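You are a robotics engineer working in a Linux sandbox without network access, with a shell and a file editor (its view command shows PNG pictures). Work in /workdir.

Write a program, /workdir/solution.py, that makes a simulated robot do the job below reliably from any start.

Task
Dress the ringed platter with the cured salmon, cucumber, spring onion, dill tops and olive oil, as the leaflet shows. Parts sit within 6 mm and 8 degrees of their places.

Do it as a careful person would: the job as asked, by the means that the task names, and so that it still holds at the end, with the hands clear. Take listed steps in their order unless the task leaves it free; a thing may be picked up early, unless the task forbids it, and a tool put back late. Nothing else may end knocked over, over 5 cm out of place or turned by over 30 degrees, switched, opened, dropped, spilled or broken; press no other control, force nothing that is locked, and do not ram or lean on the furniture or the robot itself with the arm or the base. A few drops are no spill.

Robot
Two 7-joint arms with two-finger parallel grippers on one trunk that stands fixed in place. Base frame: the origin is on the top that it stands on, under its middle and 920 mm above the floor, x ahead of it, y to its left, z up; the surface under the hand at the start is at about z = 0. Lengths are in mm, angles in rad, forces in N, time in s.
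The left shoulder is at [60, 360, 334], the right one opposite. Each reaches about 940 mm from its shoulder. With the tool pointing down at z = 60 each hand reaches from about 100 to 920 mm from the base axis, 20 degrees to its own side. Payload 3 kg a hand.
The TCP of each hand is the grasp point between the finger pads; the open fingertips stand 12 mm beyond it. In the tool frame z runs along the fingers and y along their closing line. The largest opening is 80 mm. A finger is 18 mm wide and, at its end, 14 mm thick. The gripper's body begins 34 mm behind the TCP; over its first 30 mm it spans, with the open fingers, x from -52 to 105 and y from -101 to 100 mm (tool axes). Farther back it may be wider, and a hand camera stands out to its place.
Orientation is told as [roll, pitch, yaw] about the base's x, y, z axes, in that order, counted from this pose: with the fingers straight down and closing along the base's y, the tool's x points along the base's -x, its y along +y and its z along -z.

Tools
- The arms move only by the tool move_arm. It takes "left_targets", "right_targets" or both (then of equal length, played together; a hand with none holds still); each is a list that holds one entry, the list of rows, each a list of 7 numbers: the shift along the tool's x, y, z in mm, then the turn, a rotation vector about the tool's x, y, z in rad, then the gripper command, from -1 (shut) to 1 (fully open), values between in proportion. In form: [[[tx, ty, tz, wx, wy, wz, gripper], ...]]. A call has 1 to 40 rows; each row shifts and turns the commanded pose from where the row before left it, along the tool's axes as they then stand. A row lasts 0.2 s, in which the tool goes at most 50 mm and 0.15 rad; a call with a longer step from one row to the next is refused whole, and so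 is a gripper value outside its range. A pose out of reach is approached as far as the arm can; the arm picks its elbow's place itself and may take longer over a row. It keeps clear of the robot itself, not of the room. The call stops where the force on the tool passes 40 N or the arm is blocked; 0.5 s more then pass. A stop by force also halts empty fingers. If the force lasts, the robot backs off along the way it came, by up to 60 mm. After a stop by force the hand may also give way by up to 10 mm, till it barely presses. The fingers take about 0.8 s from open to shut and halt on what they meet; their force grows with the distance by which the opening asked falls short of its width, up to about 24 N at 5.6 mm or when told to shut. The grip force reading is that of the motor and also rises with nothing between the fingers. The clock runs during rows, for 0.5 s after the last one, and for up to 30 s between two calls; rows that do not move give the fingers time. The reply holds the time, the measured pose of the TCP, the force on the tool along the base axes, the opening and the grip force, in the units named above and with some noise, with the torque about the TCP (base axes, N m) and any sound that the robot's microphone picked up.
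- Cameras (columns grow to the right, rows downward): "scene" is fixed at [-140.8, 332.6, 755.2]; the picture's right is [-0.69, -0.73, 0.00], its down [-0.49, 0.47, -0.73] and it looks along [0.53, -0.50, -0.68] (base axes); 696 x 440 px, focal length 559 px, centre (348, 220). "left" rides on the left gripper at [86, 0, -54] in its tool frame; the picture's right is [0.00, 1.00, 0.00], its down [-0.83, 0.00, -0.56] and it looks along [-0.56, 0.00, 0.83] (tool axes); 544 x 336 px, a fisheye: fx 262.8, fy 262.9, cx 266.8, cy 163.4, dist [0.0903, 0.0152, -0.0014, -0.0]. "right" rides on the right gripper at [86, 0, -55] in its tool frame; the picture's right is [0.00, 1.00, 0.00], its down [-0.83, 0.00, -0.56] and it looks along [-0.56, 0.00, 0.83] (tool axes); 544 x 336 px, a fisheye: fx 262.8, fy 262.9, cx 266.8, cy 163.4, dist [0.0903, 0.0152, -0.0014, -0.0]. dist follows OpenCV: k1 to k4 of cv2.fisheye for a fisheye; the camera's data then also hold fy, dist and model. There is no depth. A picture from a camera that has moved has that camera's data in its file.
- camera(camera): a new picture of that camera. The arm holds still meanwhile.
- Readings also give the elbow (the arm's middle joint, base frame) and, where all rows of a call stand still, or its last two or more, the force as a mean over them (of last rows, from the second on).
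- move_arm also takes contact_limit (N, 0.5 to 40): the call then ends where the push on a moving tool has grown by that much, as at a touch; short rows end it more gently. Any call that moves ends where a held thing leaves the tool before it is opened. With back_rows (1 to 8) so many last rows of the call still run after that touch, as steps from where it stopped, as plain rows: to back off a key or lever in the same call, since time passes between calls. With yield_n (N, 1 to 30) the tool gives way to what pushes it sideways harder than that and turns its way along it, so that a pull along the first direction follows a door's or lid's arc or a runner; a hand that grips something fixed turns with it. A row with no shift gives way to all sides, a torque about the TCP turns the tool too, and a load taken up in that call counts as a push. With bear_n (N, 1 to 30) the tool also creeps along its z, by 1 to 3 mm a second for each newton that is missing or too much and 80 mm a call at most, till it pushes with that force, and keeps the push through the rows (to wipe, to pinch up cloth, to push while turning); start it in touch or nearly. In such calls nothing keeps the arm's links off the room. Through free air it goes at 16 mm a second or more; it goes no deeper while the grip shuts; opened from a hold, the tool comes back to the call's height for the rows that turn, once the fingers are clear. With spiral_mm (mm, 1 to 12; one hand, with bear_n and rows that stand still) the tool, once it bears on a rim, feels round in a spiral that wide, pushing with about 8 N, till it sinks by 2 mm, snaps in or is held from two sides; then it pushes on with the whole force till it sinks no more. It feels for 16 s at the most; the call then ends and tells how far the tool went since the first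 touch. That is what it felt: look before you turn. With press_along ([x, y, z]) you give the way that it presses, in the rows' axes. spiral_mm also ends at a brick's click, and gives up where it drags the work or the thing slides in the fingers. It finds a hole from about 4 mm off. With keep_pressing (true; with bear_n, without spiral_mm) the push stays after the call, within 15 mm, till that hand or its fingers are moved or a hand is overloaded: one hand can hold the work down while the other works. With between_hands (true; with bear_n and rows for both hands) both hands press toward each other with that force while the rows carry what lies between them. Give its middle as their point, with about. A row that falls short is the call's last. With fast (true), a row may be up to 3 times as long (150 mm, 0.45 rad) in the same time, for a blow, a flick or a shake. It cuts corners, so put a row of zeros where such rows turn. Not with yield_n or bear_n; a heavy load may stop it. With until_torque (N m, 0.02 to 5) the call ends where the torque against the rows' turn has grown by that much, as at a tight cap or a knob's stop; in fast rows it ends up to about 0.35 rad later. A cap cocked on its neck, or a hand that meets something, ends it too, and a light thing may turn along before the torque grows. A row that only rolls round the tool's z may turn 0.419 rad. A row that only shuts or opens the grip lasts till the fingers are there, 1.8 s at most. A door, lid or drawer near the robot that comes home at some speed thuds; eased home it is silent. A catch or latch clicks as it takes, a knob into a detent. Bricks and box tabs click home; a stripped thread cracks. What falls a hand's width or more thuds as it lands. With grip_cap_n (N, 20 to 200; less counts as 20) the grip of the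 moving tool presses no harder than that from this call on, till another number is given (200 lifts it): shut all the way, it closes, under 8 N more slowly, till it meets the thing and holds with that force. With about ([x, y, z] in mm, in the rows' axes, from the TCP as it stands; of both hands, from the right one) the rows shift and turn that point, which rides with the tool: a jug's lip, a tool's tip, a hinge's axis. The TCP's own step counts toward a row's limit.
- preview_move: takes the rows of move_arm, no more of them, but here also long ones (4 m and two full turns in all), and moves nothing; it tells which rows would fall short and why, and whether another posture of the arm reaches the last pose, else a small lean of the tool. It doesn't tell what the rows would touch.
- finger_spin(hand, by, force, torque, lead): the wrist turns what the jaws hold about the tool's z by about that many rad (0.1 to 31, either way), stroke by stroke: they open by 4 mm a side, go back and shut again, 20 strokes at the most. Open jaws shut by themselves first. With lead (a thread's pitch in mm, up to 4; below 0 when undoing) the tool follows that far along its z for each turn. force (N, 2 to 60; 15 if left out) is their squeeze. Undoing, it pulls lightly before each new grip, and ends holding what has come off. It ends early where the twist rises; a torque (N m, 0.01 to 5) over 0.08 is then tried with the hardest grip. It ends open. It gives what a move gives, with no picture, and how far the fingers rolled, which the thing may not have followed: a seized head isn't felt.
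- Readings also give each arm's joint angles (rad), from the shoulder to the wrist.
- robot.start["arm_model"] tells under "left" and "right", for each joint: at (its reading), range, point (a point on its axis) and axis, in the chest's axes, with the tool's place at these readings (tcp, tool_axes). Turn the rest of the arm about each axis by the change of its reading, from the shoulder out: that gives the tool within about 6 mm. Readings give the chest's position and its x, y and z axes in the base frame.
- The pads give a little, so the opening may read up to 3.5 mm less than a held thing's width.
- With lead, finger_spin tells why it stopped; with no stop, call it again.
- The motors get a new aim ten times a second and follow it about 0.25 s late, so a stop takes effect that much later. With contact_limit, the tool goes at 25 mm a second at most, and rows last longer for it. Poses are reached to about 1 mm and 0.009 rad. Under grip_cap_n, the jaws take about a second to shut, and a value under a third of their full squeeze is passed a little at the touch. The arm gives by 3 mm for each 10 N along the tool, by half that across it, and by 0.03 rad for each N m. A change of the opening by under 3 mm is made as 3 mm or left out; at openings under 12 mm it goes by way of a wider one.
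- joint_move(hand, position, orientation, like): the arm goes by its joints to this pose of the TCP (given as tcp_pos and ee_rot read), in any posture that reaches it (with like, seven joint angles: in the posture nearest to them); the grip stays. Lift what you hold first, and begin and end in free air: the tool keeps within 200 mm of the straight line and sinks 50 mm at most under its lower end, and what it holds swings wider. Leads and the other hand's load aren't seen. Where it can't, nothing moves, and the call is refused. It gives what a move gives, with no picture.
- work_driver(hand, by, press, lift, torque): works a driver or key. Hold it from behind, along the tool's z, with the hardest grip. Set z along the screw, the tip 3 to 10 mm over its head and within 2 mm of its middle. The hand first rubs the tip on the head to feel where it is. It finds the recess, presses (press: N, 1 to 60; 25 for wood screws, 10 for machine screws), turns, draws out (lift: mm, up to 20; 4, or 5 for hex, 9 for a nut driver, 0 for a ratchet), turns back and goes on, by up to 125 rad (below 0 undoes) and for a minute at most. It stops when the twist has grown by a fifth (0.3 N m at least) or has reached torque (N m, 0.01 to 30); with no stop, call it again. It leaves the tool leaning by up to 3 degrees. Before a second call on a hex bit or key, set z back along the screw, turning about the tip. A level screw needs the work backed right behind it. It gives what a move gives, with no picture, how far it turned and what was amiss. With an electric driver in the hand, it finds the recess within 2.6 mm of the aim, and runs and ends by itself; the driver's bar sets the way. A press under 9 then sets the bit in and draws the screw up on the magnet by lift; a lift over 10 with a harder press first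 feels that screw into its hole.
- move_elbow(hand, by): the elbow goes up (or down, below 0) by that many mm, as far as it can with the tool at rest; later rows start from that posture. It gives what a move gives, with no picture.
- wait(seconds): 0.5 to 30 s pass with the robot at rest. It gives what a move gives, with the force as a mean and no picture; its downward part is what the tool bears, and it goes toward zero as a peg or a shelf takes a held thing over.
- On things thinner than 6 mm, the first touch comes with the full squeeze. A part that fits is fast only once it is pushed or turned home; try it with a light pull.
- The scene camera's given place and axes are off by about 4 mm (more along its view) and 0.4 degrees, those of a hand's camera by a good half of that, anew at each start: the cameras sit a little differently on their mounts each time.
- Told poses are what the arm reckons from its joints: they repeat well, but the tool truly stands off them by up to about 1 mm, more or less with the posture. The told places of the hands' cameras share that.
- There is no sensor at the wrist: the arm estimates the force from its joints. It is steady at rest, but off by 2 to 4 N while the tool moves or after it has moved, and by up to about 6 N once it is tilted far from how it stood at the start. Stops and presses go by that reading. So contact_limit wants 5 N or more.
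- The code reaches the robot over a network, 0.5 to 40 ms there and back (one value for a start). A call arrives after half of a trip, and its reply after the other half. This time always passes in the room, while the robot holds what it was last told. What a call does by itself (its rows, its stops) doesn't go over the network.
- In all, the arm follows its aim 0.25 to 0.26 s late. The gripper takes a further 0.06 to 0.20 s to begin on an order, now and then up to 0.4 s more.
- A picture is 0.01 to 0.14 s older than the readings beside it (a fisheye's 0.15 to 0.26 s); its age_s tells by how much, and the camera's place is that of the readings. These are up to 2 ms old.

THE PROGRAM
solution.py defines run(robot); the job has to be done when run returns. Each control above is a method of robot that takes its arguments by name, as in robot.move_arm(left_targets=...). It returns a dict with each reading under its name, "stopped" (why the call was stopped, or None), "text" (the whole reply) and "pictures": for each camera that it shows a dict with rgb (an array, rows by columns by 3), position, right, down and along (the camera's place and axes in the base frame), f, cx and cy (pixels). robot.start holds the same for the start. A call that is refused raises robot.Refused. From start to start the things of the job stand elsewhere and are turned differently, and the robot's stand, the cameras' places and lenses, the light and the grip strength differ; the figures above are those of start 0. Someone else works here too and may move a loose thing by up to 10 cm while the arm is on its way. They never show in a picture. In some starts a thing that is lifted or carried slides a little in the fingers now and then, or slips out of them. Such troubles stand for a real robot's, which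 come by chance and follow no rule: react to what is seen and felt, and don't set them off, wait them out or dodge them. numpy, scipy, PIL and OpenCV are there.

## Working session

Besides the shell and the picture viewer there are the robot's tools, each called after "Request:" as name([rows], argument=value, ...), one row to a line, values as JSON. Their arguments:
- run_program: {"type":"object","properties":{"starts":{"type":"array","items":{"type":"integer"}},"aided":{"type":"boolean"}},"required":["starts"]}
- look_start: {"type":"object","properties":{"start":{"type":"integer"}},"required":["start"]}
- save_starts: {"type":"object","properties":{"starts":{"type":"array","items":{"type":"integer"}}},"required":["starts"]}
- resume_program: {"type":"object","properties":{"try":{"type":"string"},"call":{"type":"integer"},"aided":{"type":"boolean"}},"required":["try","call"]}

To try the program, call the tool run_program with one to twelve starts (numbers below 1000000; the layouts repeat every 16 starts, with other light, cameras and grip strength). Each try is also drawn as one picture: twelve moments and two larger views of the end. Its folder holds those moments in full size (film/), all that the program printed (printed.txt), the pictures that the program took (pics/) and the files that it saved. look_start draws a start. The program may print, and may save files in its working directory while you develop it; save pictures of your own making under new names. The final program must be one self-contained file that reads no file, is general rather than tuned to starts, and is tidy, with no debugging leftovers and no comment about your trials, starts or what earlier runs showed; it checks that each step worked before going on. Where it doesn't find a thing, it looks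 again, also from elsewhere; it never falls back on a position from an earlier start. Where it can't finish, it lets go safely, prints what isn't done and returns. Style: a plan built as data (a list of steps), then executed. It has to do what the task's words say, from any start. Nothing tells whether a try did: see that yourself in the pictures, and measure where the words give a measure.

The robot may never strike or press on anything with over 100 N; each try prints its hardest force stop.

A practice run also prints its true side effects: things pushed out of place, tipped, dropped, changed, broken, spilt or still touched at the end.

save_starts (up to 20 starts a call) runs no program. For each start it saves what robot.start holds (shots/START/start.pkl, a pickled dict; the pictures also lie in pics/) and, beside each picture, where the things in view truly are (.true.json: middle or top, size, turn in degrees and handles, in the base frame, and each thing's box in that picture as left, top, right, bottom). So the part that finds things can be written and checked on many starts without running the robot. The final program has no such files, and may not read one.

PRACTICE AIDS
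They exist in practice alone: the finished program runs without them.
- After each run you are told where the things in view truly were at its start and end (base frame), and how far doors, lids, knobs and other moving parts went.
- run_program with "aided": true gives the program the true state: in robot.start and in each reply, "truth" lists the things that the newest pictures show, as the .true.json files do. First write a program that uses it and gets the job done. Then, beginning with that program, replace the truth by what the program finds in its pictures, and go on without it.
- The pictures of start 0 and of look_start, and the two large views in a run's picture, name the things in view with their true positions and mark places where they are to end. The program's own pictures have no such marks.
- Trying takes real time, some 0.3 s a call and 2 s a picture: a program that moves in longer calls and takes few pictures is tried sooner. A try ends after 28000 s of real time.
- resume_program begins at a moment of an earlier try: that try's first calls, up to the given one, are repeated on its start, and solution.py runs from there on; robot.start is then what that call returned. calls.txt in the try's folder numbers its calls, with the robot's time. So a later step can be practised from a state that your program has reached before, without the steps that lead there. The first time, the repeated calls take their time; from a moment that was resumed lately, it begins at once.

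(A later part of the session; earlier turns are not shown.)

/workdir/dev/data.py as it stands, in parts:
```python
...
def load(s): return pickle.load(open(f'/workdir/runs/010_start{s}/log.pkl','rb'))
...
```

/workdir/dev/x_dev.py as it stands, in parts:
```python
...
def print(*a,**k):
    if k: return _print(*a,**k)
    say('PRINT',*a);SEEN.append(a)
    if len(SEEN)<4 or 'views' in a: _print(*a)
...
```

View /workdir/runs/087_start334/film.png

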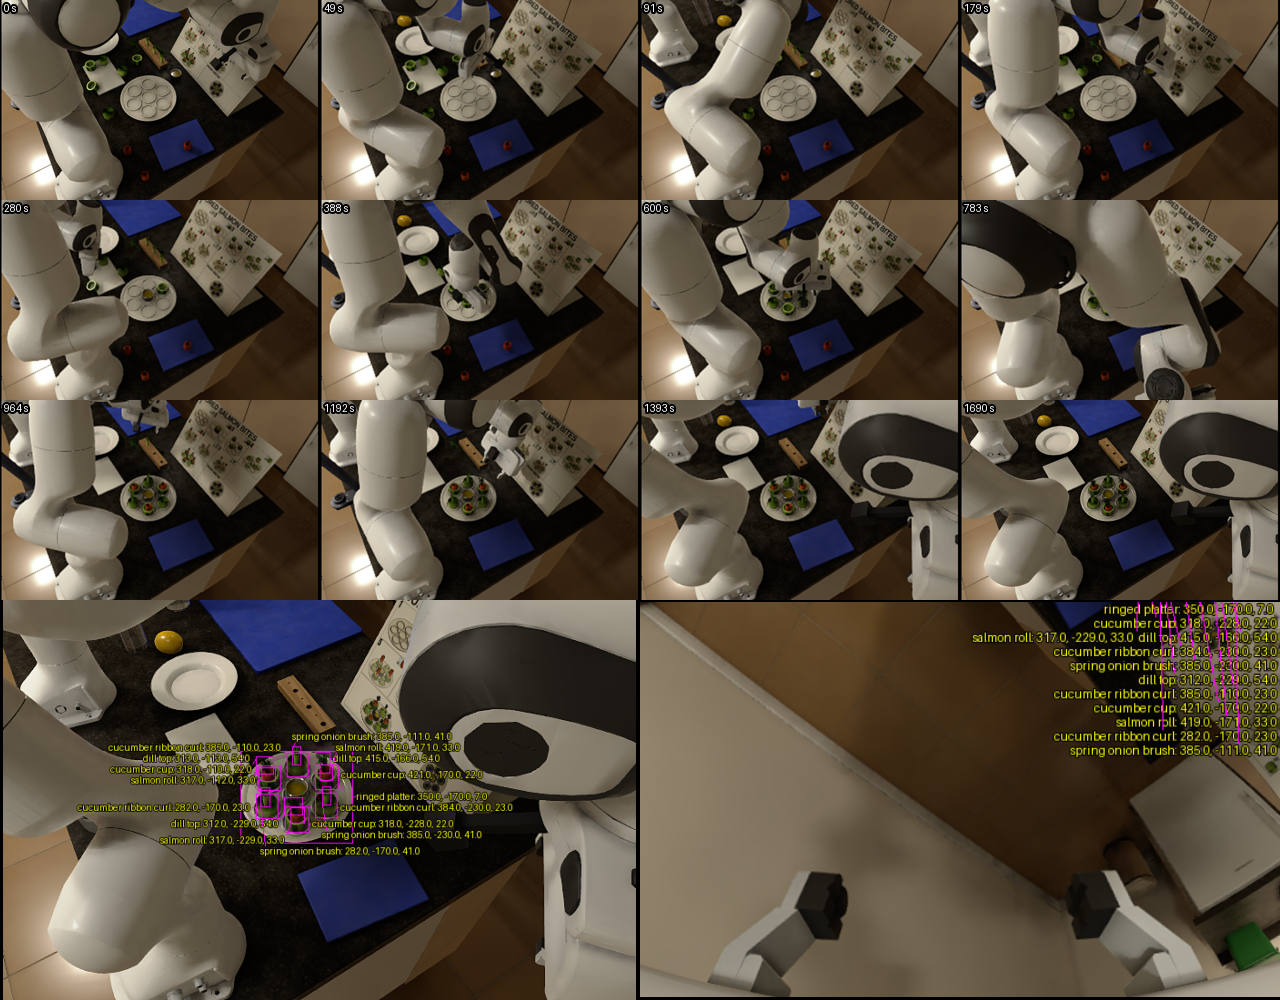

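```bash
cd /workdir/dev; cat src/60_arm.py
```

```text
# ---------------------------------------------------------------- moving an arm

BODY_MARGIN = 33.0    # what the robot keeps between its own links
ARMS_MARGIN = 12.0    # kept between the two arms on top of that
ROOM_MARGIN = 18.0    # kept from the things on the counter while travelling
TRAVEL_FLOOR = 50.0   # nothing travels lower than this
TOUCH_FORCE = 6.0     # the push on a moving tool that counts as a touch
FELT_GRIP = 0.7       # the grip force that tells of something between the fingers
JOINT_WEIGHTS = np.array([1.0, 1.0, 1.0, 1.0, 0.7, 0.7, 0.45])
EASY_POSTURE = np.array([0, -0.3, 0, 2.3, 0, 1.1, 0])


def spill_room(tools, load):
    """By how many more degrees the load may tilt in each tool pose."""
    if load is None or load.kind is not OIL:
        return np.full(tools.shape[:-2], 180.0)
    return 9 - angle_between(tools[..., :3, :3] @ load.axis, UP) / DEG


class Arm:
    """One arm of the robot: its readings, its moves and the checks before them."""

    def __init__(self, robot, side, scene):
        self.robot, self.side, self.scene = robot, side, scene
        self.other = None
        self.load = None     # the part in the fingers, in the tool frame
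        self.opening = 80.0  # the opening that frees that part
        self.shunned = []    # tool poses at which a grasp went wrong
        self.claimed = []    # postures that the other arm has to leave free
        start = robot.start
        self.chain = Chain(start["arm_model"][side], np.array(start["chest position"]))
        scene.columns.append(self.chain.shoulder[:2])
        self.read(start)
        self.asked_gap = min(self.gap, 80.0)
        self.lens = Lens(start["pictures"][side])
        self.mount = inverse(self.tool) @ camera_pose(start["pictures"][side])
        self.fixtures = np.vstack([MAST, [*start["pictures"]["scene"]["position"], 25]])
        self.parked = EASY_POSTURE + [0, -0.25, 0, 0, 0, 0.25, 0]
        self.parked[0] = 0.8 * self.chain.signs[0] * np.sign(self.chain.shoulder[1])
        self.random = np.random.default_rng(0)

    def read(self, reply):
        turned = Rotation.from_euler("xyz", reply[f"{self.side}_ee_rot"]).as_matrix()
        self.tool = pose(reply[f"{self.side}_tcp_pos"], turned @ DOWNWARD)
        self.q = np.array(reply[f"{self.side}_joint angles"])
        self.gap = reply[f"{self.side}_finger_gap"]
        self.grip_force = reply[f"{self.side}_grip_force"]
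        return reply

    # -- checks

    def other_balls(self, *postures, margin=ARMS_MARGIN):
        """The bulk of the rest of the robot, with the other arm in all of the postures."""
        chain = self.other.chain
        return np.vstack([np.c_[chain.balls(q), chain.radii + margin] for q in postures]
                         + [self.fixtures])

    def body_gap(self, q, *other_postures):
        """The least gap between this arm and the rest of the robot, for each posture."""
        chain, rest = self.chain, self.other_balls(*other_postures)
        balls = chain.balls(q)
        moving = chain.owner >= 2
        return np.minimum(chain.own_gap(balls),
                          ball_gap(balls[..., moving, :], chain.radii[moving],
                                   rest[:, :3], rest[:, 3]))

    def column_gap(self, tools):
        hand = self.chain.hand
        return (self.scene.column_distance(carried(tools, hand[:, :3])) - hand[:, 3]).min(-1)

    def link_gap(self, q):
        """The least gap between the links behind the hand and the things on the counter."""
        links = (self.chain.owner >= 3) & (self.chain.owner <= 7)
        gaps = self.scene.distance(self.chain.balls(q)[..., links, :]) - self.chain.radii[links]
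        return gaps.min(-1)

    def hand_gaps(self, tools, opening, but=()):
        """The least gaps of the fingers and of the hand's body, for each tool pose."""
        hand = self.chain.hand
        fingers = self.scene.distance(carried(tools, finger_points(opening)), but)
        body = self.scene.distance(carried(tools, hand[:, :3]), but) - hand[:, 3]
        return fingers.min(-1), body.min(-1)

    def fits_at(self, tool):
        """Whether the wrist and the hand's body are clear in a tool pose near the present one."""
        wrist = (self.chain.owner >= 5) & (self.chain.owner <= 7)
        balls = carried(tool @ inverse(self.tool), self.chain.balls(self.q)[wrist])
        gaps = self.scene.distance(balls) - self.chain.radii[wrist]
        return min(gaps.min(), self.hand_gaps(tool, self.opening)[1]) > 0

    def travel_room(self, tools, load, but=()):
        """By how much the hand and its load exceed the room that they need to travel."""
        fingers = beads([((0, -46, 0), (0, 46, 0), 13)])
        balls = np.vstack([self.chain.hand, fingers] + ([load.balls()] if load else []))
        points = carried(tools, balls[:, :3])
        room = np.minimum(self.scene.distance(points, but) - ROOM_MARGIN,
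                          points[..., 2] - TRAVEL_FLOOR)
        return (room - balls[:, 3]).min(-1)

    def headroom(self):
        """How far the hand can sink before it or its load meets something."""
        drops = np.arange(0.0, 600.0)
        balls = np.vstack([self.chain.hand, self.load.balls()])
        tools = shifted(self.tool, -drops[:, None] * UP)
        gaps = (self.scene.distance(carried(tools, balls[:, :3])) - balls[:, 3]).min(-1)
        return drops[np.argmax(np.minimum(gaps, self.hand_gaps(tools, self.opening)[0]) < 2)]

    def slack(self, q):
        """By how much each posture exceeds all margins for travelling."""
        tools = self.chain.tool_pose(q)
        return np.stack([self.body_gap(q, self.other.q, *self.other.claimed) - BODY_MARGIN,
                         self.link_gap(q) - ROOM_MARGIN, self.travel_room(tools, self.load),
                         spill_room(tools, self.load)], -1)

    def ranked_postures(self, tools, costs, near):
        """Postures for the tool poses, the handiest first, in batches of (postures, numbers)."""
        for best in batches(np.argsort(costs)[:min(1000, np.isfinite(costs).sum())], 250):
            q, index = self.chain.postures(tools[best])
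            way = norm((q - near) * JOINT_WEIGHTS)
            strain = 0.5 * np.abs(q[:, 2]) + 0.25 * np.abs(q[:, 4])
            strain += 3 * np.maximum(0.35 - self.chain.leeway(q), 0)
            for batch in batches(np.argsort(costs[best[index]] + 0.5 * way + strain)[:4000], 40):
                yield q[batch], best[index[batch]]

    # -- travelling by the joints

    def route(self, goal):
        """Postures that lead to the goal by straight joint moves, or None."""
        floor = np.minimum(self.slack(np.array([self.q, goal])).min(0) - 2, -2)

        def passable(a, b):
            q = np.linspace(a, b, 3 + int(norm((b - a) * JOINT_WEIGHTS) / 0.04))
            path = self.chain.tool_pose(q)[:, :3, 3]
            stray = norm(path - np.linspace(path[0], path[-1], len(path))).max()
            sink = min(path[0, 2], path[-1, 2]) - path[:, 2].min()
            return stray < 150 and sink < 30 and (self.slack(q) > floor).all()

        if passable(self.q, goal):
            return [goal]
        ends = np.array([self.q, goal])
        outward = unit((self.chain.tool_pose(ends)[:, :3, 3] - self.chain.shoulder) * [1, 1, 0])
        nodes = [ends, EASY_POSTURE[None]]
        for shift in (UP * 120, UP * 60 + outward * 120):
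            raised = self.chain.follow(ends, shift, 3)[0][:, 1:]
            nodes.append(np.linspace(raised[0], raised[1], 5).reshape(-1, 7))
        nodes = np.vstack(nodes)
        spread = self.random.uniform(0.05, 0.5, (400, 1)) * self.random.normal(size=(400, 7))
        extra = np.vstack([nodes[2:], self.level_postures(ends),
                           nodes[self.random.integers(len(nodes), size=400)] + spread])
        extra = extra[self.chain.leeway(extra) > 0.08]
        nodes = np.vstack([ends] + [q[(self.slack(q) > 0).all(-1)] for q in batches(extra, 30)])
        lengths = norm((nodes[:, None] - nodes) * JOINT_WEIGHTS)
        costs = lengths + 0.15 * lengths ** 2 + 0.3
        costs[0, 1] = costs[1, 0] = np.inf
        checked = set()
        for _ in range(400):
            total, before = dijkstra(costs, indices=0, return_predecessors=True)
            if np.isinf(total[1]):
                break
            path = [1]
            while path[0] != 0:
                path.insert(0, before[path[0]])
            for a, b in zip(path, path[1:]):
                if (a, b) not in checked and not passable(nodes[a], nodes[b]):
                    costs[a, b] = costs[b, a] = np.inf
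                    break
                checked.add((a, b))
            else:
                return list(nodes[path[1:]])
        return None

    def level_postures(self, ends):
        """Postures above the way between two others, with the tool tilted as at its end."""
        between = ends[0] + self.random.uniform(size=(40, 1)) * (ends[1] - ends[0])
        tools, upward = self.chain.tool_pose(between), self.chain.tool_pose(ends[1])[2, :3]
        level = [swing(rotation @ upward, UP) @ rotation for rotation in tools[:, :3, :3]]
        spins = turn(UP, self.random.uniform(-1.45, 1.45, 40) ** 3)
        places = tools[:, :3, 3] + self.random.uniform((0, -40, 10), (90, 40, 80), (40, 3))
        q, index = self.chain.postures(pose(places, spins @ level))
        return q[np.argsort(norm((q - between[index]) * JOINT_WEIGHTS))[:160:2]]

    def joint_move(self, q, halvings=3):
        """Go to the posture in one move, or in shorter ones where the robot refuses that."""
        tool = self.chain.tool_pose(q)
        angles = Rotation.from_matrix(tool[:3, :3] @ DOWNWARD).as_euler("xyz")
        try:
            reply = self.robot.joint_move(hand=self.side, position=tool[:3, 3].tolist(),
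                                          orientation=angles.tolist(), like=q.tolist())
        except self.robot.Refused as refusal:
            if not halvings:
                raise Setback(f"the {self.side} arm refused a move: {refusal}") from None
            self.joint_move((self.q + q) / 2, halvings - 1)
            self.joint_move(q, halvings - 1)
        else:
            stopped = self.read(reply)["stopped"]
            if "left the tool" in str(stopped) and halvings and self.load and self.has_grip():
                self.joint_move(q, halvings - 1)
            elif stopped:
                raise Setback(f"the {self.side} arm {stopped}")

    def travel(self, goal):
        route = self.route(goal)
        if route is None:
            raise Setback(f"no clear way for the {self.side} arm")
        for q in route:
            self.joint_move(q)

    def travel_to_any(self, tools, costs):
        """Go to the handiest of the tool poses that is clear, and return its number."""
        setback, tries = Setback(f"no clear posture for the {self.side} arm"), 0
        roomy = (self.travel_room(tools, self.load) > 4) & (self.column_gap(tools) > BODY_MARGIN)
        hand, rest = self.chain.hand[::2], self.other_balls(self.other.q, *self.other.claimed)
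        for batch in batches(np.flatnonzero(roomy), 200):
            gaps = ball_gap(carried(tools[batch], hand[:, :3]), hand[:, 3], rest[:, :3], rest[:, 3])
            roomy[batch] = gaps > BODY_MARGIN + 6
        for q, index in self.ranked_postures(tools, np.where(roomy, costs, np.inf), self.q):
            clear = np.flatnonzero((self.slack(q) > 4).all(-1))
            if len(clear):
                try:
                    self.travel(q[clear[0]])
                    return index[clear[0]]
                except Setback as reason:
                    setback, tries = reason, tries + 1
                    if tries == 3:
                        break
        raise setback

    def park(self):
        """Go high up to the arm's own side, unless it is there."""
        if np.abs(self.q - self.parked).max() > 0.2:
            self.travel(self.parked)

    def take_the_floor(self):
        """Get the other arm out of the way."""
        try:
            self.other.park()
        except Setback:
            self.park()
            self.other.park()

    # -- straight moves and the grip

    def rows(self, target):
        """Rows for a straight move from where the tool is."""
        change = inverse(self.tool) @ target
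        spin = rotation_vector(change[:3, :3])
        count = int(np.clip(np.ceil(max(norm(change[:3, 3]) / 5, norm(spin) / 0.05)), 1, 40))
        return [[*(rotation_matrix(-spin * k / count) @ change[:3, 3] / count).tolist(),
                 *(spin / count).tolist(), self.asked_gap / 40 - 1] for k in range(count)]

    def play(self, rows, **options):
        return self.read(self.robot.move_arm(**{f"{self.side}_targets": [rows]}, **options))

    def move(self, target):
        """Go straight to the target, unless a touch stops the tool twice at the same place.

        Returns by how much the tool stays short of it.
        """
        short = np.inf
        for _ in range(5):
            stopped = self.play(self.rows(target), contact_limit=TOUCH_FORCE)["stopped"]
            before, short = short, norm((target - self.tool)[:3, 3])
            if short < (1.5 if stopped else 0.4) or short > before - 1.5:
                break
        return short

    def rest(self):
        self.read(self.robot.wait(seconds=0.5))

    def set_gap(self, gap):
        self.asked_gap = float(np.clip(gap, 0, 80))
        self.play([[0, 0, 0, 0, 0, 0, self.asked_gap / 40 - 1]])

    def squeeze(self, holds):
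        """Close on a part, each time a little further, till the fingers hold it.

        A soft part keeps giving way, so each touch lowers the force that is asked for.
        Once it is dented, the lightest touch has to do.
        """
        width, bite, least, step, most, dent = holds.pinch
        gap = width - bite
        for _ in range(40):
            if gap < width - dent:
                least, step = FELT_GRIP, holds.pinch.step / 2
            self.set_gap(gap)
            force = self.grip_force
            if least < force < most:
                self.asked_gap = min(gap, self.gap + 0.8)
                return
            self.set_gap(min(holds.opening, gap + 11))
            if force >= most:
                self.rest()
                gap += 0.8
            elif force > FELT_GRIP:
                gap, least = gap - step, 0.85 * least
            else:
                gap -= 1.4 * step
            if gap < width / 2:
                break
        self.set_gap(holds.opening)
        raise Setback("the fingers found nothing to hold")

    def has_grip(self):
        """Whether the load is felt in the fingers, or at least seen there.

        An onion brush has to be felt: it looks much the same once it has dropped into its curl.
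        """
        if self.grip_force < 1:
            self.rest()
        return (self.grip_force > 0.6 or self.load.kind is not ONION
                and not is_gone(self.load.moved(self.tool), [self.look()], self.scene))

    def check_grip(self):
        if not self.has_grip():
            raise Setback("it has slipped out of the fingers")

    def check_unshifted(self):
        """Look whether the load has slewed toward a finger, which the hand's camera sees well."""
        known = self.load.moved(self.tool)
        seen, agreement = fit(known, [self.look()], self.scene, HELD)
        if abs((seen.foot - known.foot) @ self.tool[:3, 1]) > 1.7 or 0 < agreement < 0.3:
            raise Setback("it has shifted in the fingers")

    # -- looking

    def look(self):
        self.rest()
        picture = self.robot.camera(camera=self.side)["pictures"][self.side]
        own = self.chain.owner <= 5
        bodies = np.vstack([np.c_[self.chain.balls(self.q), self.chain.radii][own],
                            self.other_balls(self.other.q, margin=0)])
        return View(picture, self.lens, self.tool, self.gap, bodies)

    def look_down(self, eye, bearing):
        """A picture straight down from `eye`, its long side about along the bearing."""
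        options = [(side + off, lean) for side in (-90, 90) for off in (-30, 0, 30)
                   for lean in (38, 25)]
        rotations = np.array([attitude(bearing + yaw * DEG, lean * DEG) for yaw, lean in options])
        costs = np.array([abs(abs(yaw) - 90) / 20 - lean / 10 for yaw, lean in options])
        self.travel_to_any(pose(eye - rotations @ self.mount[:3, 3], rotations), costs)
        return self.look()

    def look_at(self, target, distance, slant, unlike=(), toward=()):
        self.go_to_see(target, distance, slant, unlike, toward)
        return self.look()

    def go_to_see(self, target, distance, slant, unlike, toward):
        """Aim the camera at the target from about that far, and about `slant` off the vertical.

        It looks from another side than the views in `unlike`, and by preference from
        one of the sides in `toward`.
        """
        options = [(heading(side * DEG), step) for side in range(0, 360, 20) for step in range(7)]
        sides, steps = (np.array(column) for column in zip(*options))
        slants = np.interp(steps, (0, 4), (slant, max(slant, 58 * DEG)))[:, None]
        lines = np.sin(slants) * sides + np.cos(slants) * UP
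        eyes = target + lines * (distance * (1 + 0.12 * steps))[:, None]
        costs = 1.2 * steps
        if len(toward):
            costs += 4 * np.min([angle_between(sides, side) for side in toward], 0) ** 2
        for view in unlike:
            costs += 9 * np.maximum(1.3 * slant - angle_between(lines, view.eye - target), 0)
        sight = np.linspace(target + 60 * lines, eyes, 16, axis=1)
        costs += 20 * (self.scene.column_distance(sight).min(-1) < 25)
        hand = self.other.chain.hand
        for tool in self.other.chain.tool_pose(np.array([self.other.q, *self.other.claimed[1:]])):
            costs += 3 * ramp(ball_gap(sight, 0, carried(tool, hand[:, :3]), hand[:, 3]), 12, 2)
        if self.scene.leaflet is not None:
            costs += 20 * (self.scene.leaflet_distance(sight).min(-1) < 10)
            aimed_at = [part for part in self.scene.parts if norm(part.middle - target) < 20]
            near = target + circle(12, -3, 6)
            costs += [4 * self.scene.hides(near, eye, aimed_at).mean() for eye in eyes]
        turns = [(attitude(yaw * DEG, lean * DEG), abs(lean) / 80)
                 for yaw in range(0, 360, 20) for lean in range(-48, 49, 16)]
        rotations = np.array([rotation for rotation, _ in turns])
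        tools = pose(eyes[:, None] - rotations @ self.mount[:3, 3], rotations)
        spot = self.lens.project(carried(inverse(tools @ self.mount), target[None])[..., 0, :])
        off = norm((spot - self.lens.centre - (0, 5)) / (190, 85))
        costs = costs[:, None] + [cost for _, cost in turns] + off ** 2
        self.travel_to_any(tools[off < 1], costs[off < 1])
```

```bash
cd /workdir/runs/087_start334; python3 - <<'E'
import json,glob,re,numpy as np
L=[l.split() for l in open('calls.txt')]
print(L[-1], [l for l in L if len(l)!=4][:5])
t=[0]+[float(l[1]) for l in L]
s=''
for i,l in enumerate(L[:175]):
    s+=f"{l[0]}{l[3][0]}{t[i+1]-t[i]:.1f} "
print(s)
for f in sorted(glob.glob('pics/*.json'),key=lambda f:int(re.search(r'(\d+)_',f).group(1)))[:40]:
    d=json.load(open(f)); print(f[5:-5],np.round(d['position']),np.round(d['along'],2))
print(d.keys())
E
cat /workdir/dev/x_dev.py | head -80
```

```text
['1257', '1690.3', 's', 'joint_move'] []
1j2.9 2j2.1 3w1.0 4c0.1 5j1.5 6w1.0 7c0.1 8j1.8 9w1.0 10c0.0 11j2.1 12w1.0 13c0.1 14j2.2 15j1.7 16j2.5 17j2.3 18w1.0 19c0.0 20j1.7 21w1.0 22c0.0 23j3.3 24w1.0 25c0.0 26j2.6 27w1.1 28c0.0 29j3.0 30j2.7 31j2.9 32w1.0 33c0.0 34j3.0 35w1.1 36c0.0 37j3.4 38w1.1 39c0.0 40j6.0 41w1.0 42c0.1 43j2.2 44w1.0 45c0.1 46j2.7 47w1.0 48c0.0 49j1.4 50w1.0 51c0.0 52j2.6 53w1.0 54c0.0 55j1.6 56w1.0 57c0.0 58j1.9 59w1.0 60c0.0 61j1.7 62w1.0 63c0.1 64j2.5 65w1.0 66c0.1 67j1.7 68w1.0 69c0.0 70j3.0 71j3.4 72w1.0 73c0.1 74j24.4 75j1.4 76w1.1 77c0.0 78j3.0 79w1.0 80c0.1 81j3.2 82w1.0 83c0.0 84j2.8 85w1.0 86c0.1 87j1.1 88w1.0 89c0.0 90j3.1 91w1.1 92c0.0 93j3.6 94w1.0 95c0.0 96j2.3 97w1.0 98c0.1 99j3.6 100w1.1 101c0.0 102j3.2 103j2.9 104w1.0 105c0.0 106j4.1 107j2.9 108w1.0 109c0.0 110m1.0 111m1.7 112m0.7 113m2.2 114m0.7 115m1.0 116m3.1 117m0.7 118j1.6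 119j2.4 120j1.8 121w1.1 122c0.0 123w1.0 124c0.1 125m2.6 126m0.7 127w1.0 128c0.1 129w1.0 130c0.0 131m0.8 132m1.0 133m0.7 134m1.1 135m2.8 136m0.7 137m0.9 138w1.0 139c0.1 140w1.0 141c0.0 142j2.7 143j1.7 144j2.0 145w1.0 146c0.1 147j2.7 148w1.0 149c0.1 150j3.1 151w1.0 152c0.0 153j6.9 154w1.0 155c0.0 156m1.0 157m1.7 158m0.8 159m2.1 160m0.7 161m1.2 162m3.3 163j1.6 164j2.4 165j2.7 166w1.0 167c0.0 168w1.0 169c0.1 170m2.6 171m0.7 172w1.1 173c0.0 174w1.0 175c0.0 
000_left [486.  76. 292.] [ 0.56  0.   -0.83]
000_scene [ 101. -672.  802.] [ 0.29  0.49 -0.82]
000_right [ 488. -360.  296.] [ 0.56  0.   -0.83]
005_right [ 480. -400.  440.] [-0.07  0.   -1.  ]
008_right [ 340. -280.  440.] [-0.07  0.01 -1.  ]
012_right [ 480. -130.  440.] [-0.07  0.   -1.  ]
015_right [341.  19. 440.] [-0.06  0.   -1.  ]
023_left [ 313. -107.  275.] [ 0.16 -0.27 -0.95]
026_left [290. -68. 178.] [ 0.28 -0.48 -0.83]
030_left [ 456. -128.  178.] [-0.53 -0.19 -0.83]
033_left [ 403. -263.  204.] [-0.28  0.49 -0.83]
040_right [ 295. -213.  275.] [ 0.29  0.11 -0.95]
044_right [ 457. -207.  178.] [-0.28  0.49 -0.83]
047_right [368. -55. 178.] [-0.28 -0.48 -0.83]
051_right [ 329. -276.  204.] [ 0.24  0.2  -0.95]
054_right [ 480. -449.  290.] [-0.   -0.06 -1.  ]
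058_right [ 280. -498.  290.] [ 0.    0.07 -1.  ]
061_right [ 310. -369.  290.] [ 0.    0.07 -1.  ]
065_right [ 481. -269.  290.] [-0.   -0.06 -1.  ]
068_right [ 270. -179.  290.] [-0.   -0.06 -1.  ]
072_right [480. -89. 290.] [-0.   -0.06 -1.  ]
075_right [250.   1. 290.] [-0.   -0.06 -1.  ]
079_right [521.  92. 290.] [ 0.   -0.07 -1.  ]
082_right [290. 161. 290.] [-0.03 -0.05 -1.  ]
087_right [551. 201. 290.] [-0.    0.07 -1.  ]
092_right [583. -69. 162.] [-0.43 -0.36 -0.83]
096_right [ 558. -208.  162.] [-0.28  0.48 -0.83]
099_right [ 424. -161.  162.] [ 0.53  0.2  -0.83]
103_right [437. -86. 142.] [ 0.49 -0.28 -0.83]
106_right [424. -97. 162.] [ 0.53 -0.2  -0.83]
110_right [ 495. -220.  162.] [ 0.1   0.55 -0.83]
113_right [582. -69. 162.] [-0.52 -0.19 -0.83]
117_right [ 583. -269.  161.] [-0.43  0.37 -0.82]
120_right [ 449. -220.  162.] [ 0.53  0.19 -0.83]
125_right [ 582. -109.  162.] [-0.43 -0.36 -0.83]
130_right [ 450. -221.  133.] [ 0.61  0.23 -0.76]
144_right [ 280. -228.  133.] [ 0.49  0.42 -0.76]
146_left [306.  85. 171.] [ 0.13 -0.75 -0.64]
151_right [ 280. -226.   88.] [ 0.49  0.41 -0.77]
153_left [306.  85. 171.] [ 0.13 -0.75 -0.64]
dict_keys(['position', 'right', 'down', 'along', 'f', 'cx', 'cy', 'fy', 'dist', 'model', 'age_s'])
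# ---- development wrapper
import pickle,time,sys,copy,traceback
np.set_printoptions(precision=1,suppress=True,linewidth=200)
LOG=[];TR=[[]];CLOCK=[0];OUT=open('dev.txt','w')
def say(*a): print(f'{CLOCK[0]:6.0f} v{len(LOG)}',*a,file=OUT,flush=True)
def pp(p): return f'{p.kind.name[-4:]} {p.middle} t{p.tilt/DEG:.0f}' if p else 'None'
def near(p):
    T=[t for t in TR[0] if t['name'][-4:]==p.kind.name[-4:]]
    if not T: return ''
    t=min(T,key=lambda t:norm(p.middle-t['centre']));return f"| err {p.middle-t['centre']} T{t['tilt']}"
def ang(a,b): return round((np.degrees(np.arctan2(a[1],a[0])-np.arctan2(b[1],b[0]))+180)%360-180)
def raw(p): return p and (p.kind.name,p.foot,p.axis,p.step and PLAN.index(p.step))
def hook(cls,name,after=None,before=None):
    f=getattr(cls,name) if cls else globals()[name]
    def g(*a,**k):
        b=before and before(*a,**k)
        try: r=f(*a,**k)
        except Setback as e: say('  setback in',name,e);raise
        after and after(r,*a,**k);return r
    setattr(cls,name,g) if cls else globals().__setitem__(name,g)
_run=run;_print=print;SEEN=[]
def print(*a,**k):
    if k: return _print(*a,**k)
    say('PRINT',*a);SEEN.append(a)
    if len(SEEN)<4 or 'views' in a: _print(*a)
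def run(robot):
    t0=time.time();C=[]
    for n in ('camera','move_arm','joint_move','wait'):
        def w(f=getattr(robot,n),n=n,**k):
            d=f(**k);CLOCK[0]=d.get('time',CLOCK[0])
            if n=='camera': TR[0]=d.get('truth') or []
            if d.get('stopped'): say('  STOP',n,d['stopped'][11:75])
            return d
        setattr(robot,n,w)
    hook(Cook,'__init__',lambda r,s,*a:C.append(s))
    def view(r,s,picture,lens,tool,gap,bodies):
        arm=[a for a in C[0].arms if a.lens is lens][0];sc=C[0].scene
        tag=[f.name for f in traceback.extract_stack() if f.name not in('g','view','look','look_at','<listcomp>')][-3:]
        LOG.append(dict(picture=dict(picture,rgb=cv2.imencode('.png',picture['rgb'])[1]),tool=tool,gap=gap,bodies=bodies.astype(np.float32),tag=tag,side=arm.side,truth=TR[0],time=CLOCK[0],
            parts=[raw(p) for p in sc.parts],arms={a.side:dict(tool=a.tool,q=a.q,gap=a.gap,load=raw(a.load),opening=a.opening) for a in C[0].arms},step=STEP[0]))
    STEP=[None];hook(View,'__init__',view)
    def st(s,step): STEP[0]=PLAN.index(step);s.is_done(step) or say('==',describe(step))
    hook(Cook,'attempt',before=st)
    hook(Lookout,'sweep',lambda r,s,*a:say('sweep',len(s.scene.parts),[pp(p) for p in s.scene.loose_parts()]))
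    hook(Lookout,'inspect',lambda r,s,p:say('inspect',pp(r),r and near(r),'n',len(s.scene.parts)))
    hook(Lookout,'search_round',lambda r,s,p:say('search',p,len(s.scene.parts),pp(s.scene.parts[-1])))
    def desc(g,arms,p,seat):
        t=g.approach.tool;l=p.moved(inverse(t));h=carried(inverse(p.frame),t[None,:3,3])[0]
        say(f"plan {g.arm.side} {type(g.goal).__name__}{getattr(g.goal,'standing','')} cost {g.cost:.1f} lean {angle_between(t[:3,2],-UP)/DEG*np.sign(t[2,0]):.0f} axis {np.degrees(np.arctan2(l.axis[0],-l.axis[2])):.0f} h {h[2]:.0f} off {norm(h[:2]):.0f} w {g.holds.pinch.width}")
    hook(Cook,'choose_grasp',desc)
    hook(Arm,'set_gap',lambda r,s,*a:traceback.extract_stack()[-3].name=='squeeze' and (s.grip_force>.5 or s.asked_gap<33) and say('squeeze ask %.1f gap'%s.asked_gap,s.gap,'F',s.grip_force))
    hook(Arm,'move',lambda r,s,t,*a,**k:r>.8 and say('move short',(s.tool-t)[:3,3],'F',s.grip_force))
    hook(Arm,'travel');hook(Arm,'travel_to_any');hook(Cook,'take');hook(Cook,'deliver')
    def ft(r,guess,views,scene,doubt,but=()):
        who=traceback.extract_stack()[-3].name
        if who in('grip','measure_seated','measure_load'): say(' fit',who,'moved',r[0].middle-guess.middle,'%.0f deg a%.2f'%(angle_between(r[0].axis,guess.axis)/DEG,r[1]),pp(r[0]),near(r[0]))
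    hook(None,'fit',ft)
    def state(arm,p=None):
        if p is None: robot.camera(camera=arm.other.side);p=arm.load.moved(arm.tool)
        T=[t for t in TR[0] if norm((np.array(t['centre'])-p.middle)[:2])<20];b=unit(p.belly*[1,1,0]);F=np.array([b,np.cross(UP,b)])
        d=[t for t in T if 'dill' in t['name']];s=[t for t in T if 'salmon' in t['name']]
        o=min((C[0].place(q) for q in PLAN[1:]),key=lambda q:norm((q-p.middle)[:2]))
        return ' '.join(f"{t['name'][0]} T{t['tilt']} {F@(t['centre']-o)} z{t['centre'][2]:.0f}" for t in d+s)
    hook(None,'measure_planted',lambda r,p,roll,vs:say('after',state(None,p).replace(' s T',' m%.1f s T'%(p.tilt/DEG if r else -1)) if TR[0] else 'm%.1f'%(p.tilt/DEG if r else -1),'ring',[i for i in (0,2,4) if norm(C[0].place(PLAN[13+i//2])-roll.foot)<20],'off',min((p.middle-C[0].place(q) for q in PLAN[13:]),key=norm),'roll',min((roll.foot-C[0].place(q) for q in PLAN[13:]),key=norm)[:2],'yaw',ang(bushy_side(p),[1,0]),'dir',ang(p.axis,bushy_side(p)),'spin',[ang(heading(t['yaw']*DEG),bushy_side(p)) for t in TR[0] if 'dill' in t['name'] and norm(p.middle-t['centre'])<25]))
    hook(None,'plan_regrip',lambda g,arms,p:desc(g,arms,p,None))
    hook(Cook,'lower',lambda r,s,arm,t:arm.load.kind is DILL and TR[0] and say('lowered',state(arm)))
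    def lg(s,arm,way):
        l=arm.load
        if l.kind is DILL:
            if l.moved(arm.tool).tilt<.3 and TR[0]: say('before',state(arm))
            T=[t for t in TR[0] if 'dill' in t['name'] and norm(t['centre']-l.moved(arm.tool).middle)<40];sd=np.degrees(np.arctan2(arm.tool[1,0],arm.tool[0,0]));b=l.moved(arm.tool).belly
            say(f"release {arm.side} side {sd:.0f} gap {arm.gap} stem y {l.at(58)[1]:.1f} belly {(np.degrees(np.arctan2(b[1],b[0]))-sd+180)%360-180:.0f} spin",T and round((T[0]['yaw']-sd+180)%360-180))
    hook(Cook,'let_go',before=lg)
    hook(None,'is_gone',lambda r,p,*a:r and say('GONE',pp(p),traceback.extract_stack()[-3].name))
    EXTRA(locals())
    try: _run(robot)
    except Exception: say(traceback.format_exc());print(traceback.format_exc()[-600:])
    finally:
        sc=dict(vars(C[0].scene));sc['parts']=[raw(p) for p in sc['parts']]
        pickle.dump((LOG[:70],sc,{a.side:(a.lens.correction,a.lens.white) for a in C[0].arms}),open('log.pkl','wb'));[pickle.dump(LOG[i:i+70],open(f'log_{i:03d}.pkl','wb')) for i in range(70,len(LOG),70)];print(len(LOG),'views',round(time.time()-t0),'s');OUT.close()
```

```bash
cd /workdir/dev; cmp final_087.py ../solution.py && echo saved; cat > x_stop.py <<'E'


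import traceback
_run=run
def run(robot):
    OUT=open('stops.txt','w');N=[0]
    for n in ('camera','move_arm','joint_move','wait'):
        def w(f=getattr(robot,n),n=n,**k):
            d=f(**k);N[0]+=1
            if d.get('stopped'):
                side=k.get('hand') or ('left' if 'left_targets' in k else 'right')
                print(N[0],d.get('time'),n,side,d[side+'_tcp_pos'],d[side+'_ee_rot'],'F',d[side+'_ft_force'],'gap',d[side+'_finger_gap'],
                      '>'.join(s.name for s in traceback.extract_stack()[-7:-1]),'|',d['stopped'],file=OUT,flush=True)
            return d
        setattr(robot,n,w)
    _run(robot)
E
cat final_087.py x_stop.py > ../solution.py; python3 -m py_compile ../solution.py && echo ok
```

```text
saved
ok
```

Request:
run_program(starts=[334], aided=true)

```text
start 334: the program ran to its end; ended at 1673 s after 1242 calls; force stops 0; side effects: none; picture: runs/088_start334/film.png
truly, at the start (base frame, mm): ringed platter middle [350.0, -170.0, 7.0], turned -90.0 degrees; cucumber cup middle [212.0, 109.0, 21.0], turned -90.0 degrees; salmon roll middle [171.0, -335.0, 15.0], turned 32.0 degrees; dill top middle [537.0, 42.0, 6.0], turned -31.0 degrees; cucumber ribbon curl middle [273.0, 109.0, 22.0], turned -90.0 degrees; spring onion brush middle [495.0, 88.0, 37.0], turned -90.0 degrees; cucumber cup middle [176.0, -6.0, 21.0], turned 72.0 degrees; salmon roll middle [180.0, -445.0, 15.0], turned 158.0 degrees; dill top middle [680.0, 84.0, 6.0], turned -67.0 degrees; cucumber ribbon curl middle [321.0, 10.0, 18.0], turned -15.0 degrees; spring onion brush middle [495.0, 24.0, 37.0], turned -90.0 degrees; cucumber cup middle [411.0, 39.0, 13.0], turned -31.0 degrees; salmon roll middle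 [360.0, -433.0, 23.0], turned -172.0 degrees; dill top middle [454.0, 135.0, 6.0], turned 173.0 degrees; cucumber ribbon curl middle [178.0, -157.0, 14.0], turned -107.0 degrees; spring onion brush middle [495.0, -40.0, 37.0], turned -90.0 degrees
truly, at the end (base frame, mm): ringed platter middle [350.0, -170.0, 7.0], turned -90.0 degrees; cucumber cup middle [319.0, -111.0, 22.0], turned -74.0 degrees; salmon roll middle [319.0, -111.0, 33.0], turned 49.0 degrees; dill top middle [415.0, -168.0, 54.0], turned 179.0 degrees; cucumber ribbon curl middle [384.0, -229.0, 23.0], turned -109.0 degrees; spring onion brush middle [384.0, -229.0, 41.0], turned -116.0 degrees; cucumber cup middle [319.0, -229.0, 22.0], turned 134.0 degrees; salmon roll middle [318.0, -230.0, 33.0], turned 161.0 degrees; dill top middle [312.0, -229.0, 53.0], turned -143.0 degrees; cucumber ribbon curl middle [385.0, -112.0, 23.0], turned -2.0 degrees; spring onion brush middle [283.0, -170.0, 41.0], turned 69.0 degrees; cucumber cup middle [421.0, -170.0, 22.0], turned -37.0 degrees; salmon roll middle [419.0, -170.0, 33.0], turned -146.0 degrees; dill top middle [314.0, -113.0, 54.0], turned -140.0 degrees; cucumber ribbon curl middle [283.0, -170.0, 23.0], turned -96.0 degrees; spring onion brush middle [384.0, -112.0, 41.0], turned -95.0 degrees
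the cucumber cup on ring 3: the cucumber cup is not where it was
```

```bash
cd /workdir/dev; cp final_087.py ../solution.py; wc -l ../runs/088_start334/stops.txt; cut -c1-420 ../runs/088_start334/stops.txt | tail -40
```

```text
3 ../runs/088_start334/stops.txt
560 753.8 move_arm right [412.2, -391.9, 39.2] [0.003, -0.002, -0.216] F [0.3, 0.8, -1.2] gap 27.3 fetch>take>grip>squeeze>set_gap>play | stopped in row 1 (right hand): the held thing left the tool; the commanded pose is now the measured one
613 821.4 move_arm right [177.2, -445.7, 33.6] [0.005, -0.213, 3.075] F [-1.7, 0.2, -2.3] gap 27.5 fetch>take>grip>squeeze>set_gap>play | stopped in row 1 (right hand): the held thing left the tool; the commanded pose is now the measured one
812 1069.4 move_arm right [383.5, -228.9, 56.2] [0.013, -0.04, 0.351] F [-3.0, -0.3, -0.8] gap 11.3 attempt>deliver>insert>lower>move>play | stopped in row 1 (right hand): the force on the tool changed by as much as was asked; the commanded pose now lies on the row's line, as far along as the tool got
```

```bash
cd /workdir; cmp solution.py runs/087_start328/solution.py && echo "identical to the validated file"; python3 -m py_compile solution.py && echo compiles; wc -l solution.py; awk 'length>100' solution.py | wc -l; grep -n -i "truth\|open(\|pickle\|traceback\|debug\|TODO\|imwrite\|imread\|np\.load\|np\.save" solution.py; grep -n "print(" solution.py; head -24 solution.py; tail -10 solution.py
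```

```text
identical to the validated file
compiles
2712 solution.py
0
2356:            print(f"{describe(step)}: {setback}")
2709:        print(f"Stopping: {setback}")
2712:        print("May not sit true:" if cook.is_done(step) else "Not done:", describe(step))
"""Dress the ringed platter as its leaflet shows.

The hand cameras map the counter and measure each part; a model of the arms and of the counter
chooses the hand, the grasp and the way. Lengths are in mm, angles in rad, poses are 4 x 4
matrices in the base frame.
"""
from collections import namedtuple
from contextlib import suppress
from dataclasses import dataclass, field, replace

import cv2
import numpy as np
from scipy import ndimage
from scipy.optimize import least_squares
from scipy.sparse.csgraph import dijkstra
from scipy.spatial.transform import Rotation

UP = np.array([0.0, 0.0, 1.0])
DOWNWARD = np.diag([-1.0, 1.0, -1.0])
DEG = np.pi / 180


class Setback(Exception):
    """A step did not work out; it may be tried again from a fresh look."""

def run(robot):
    cook = Cook(robot, PLAN)
    try:
        cook.carry_out()
    except Setback as setback:
        print(f"Stopping: {setback}")
    cook.step_back()
    for step in cook.shortcomings():
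        print("May not sit true:" if cook.is_done(step) else "Not done:", describe(step))
```

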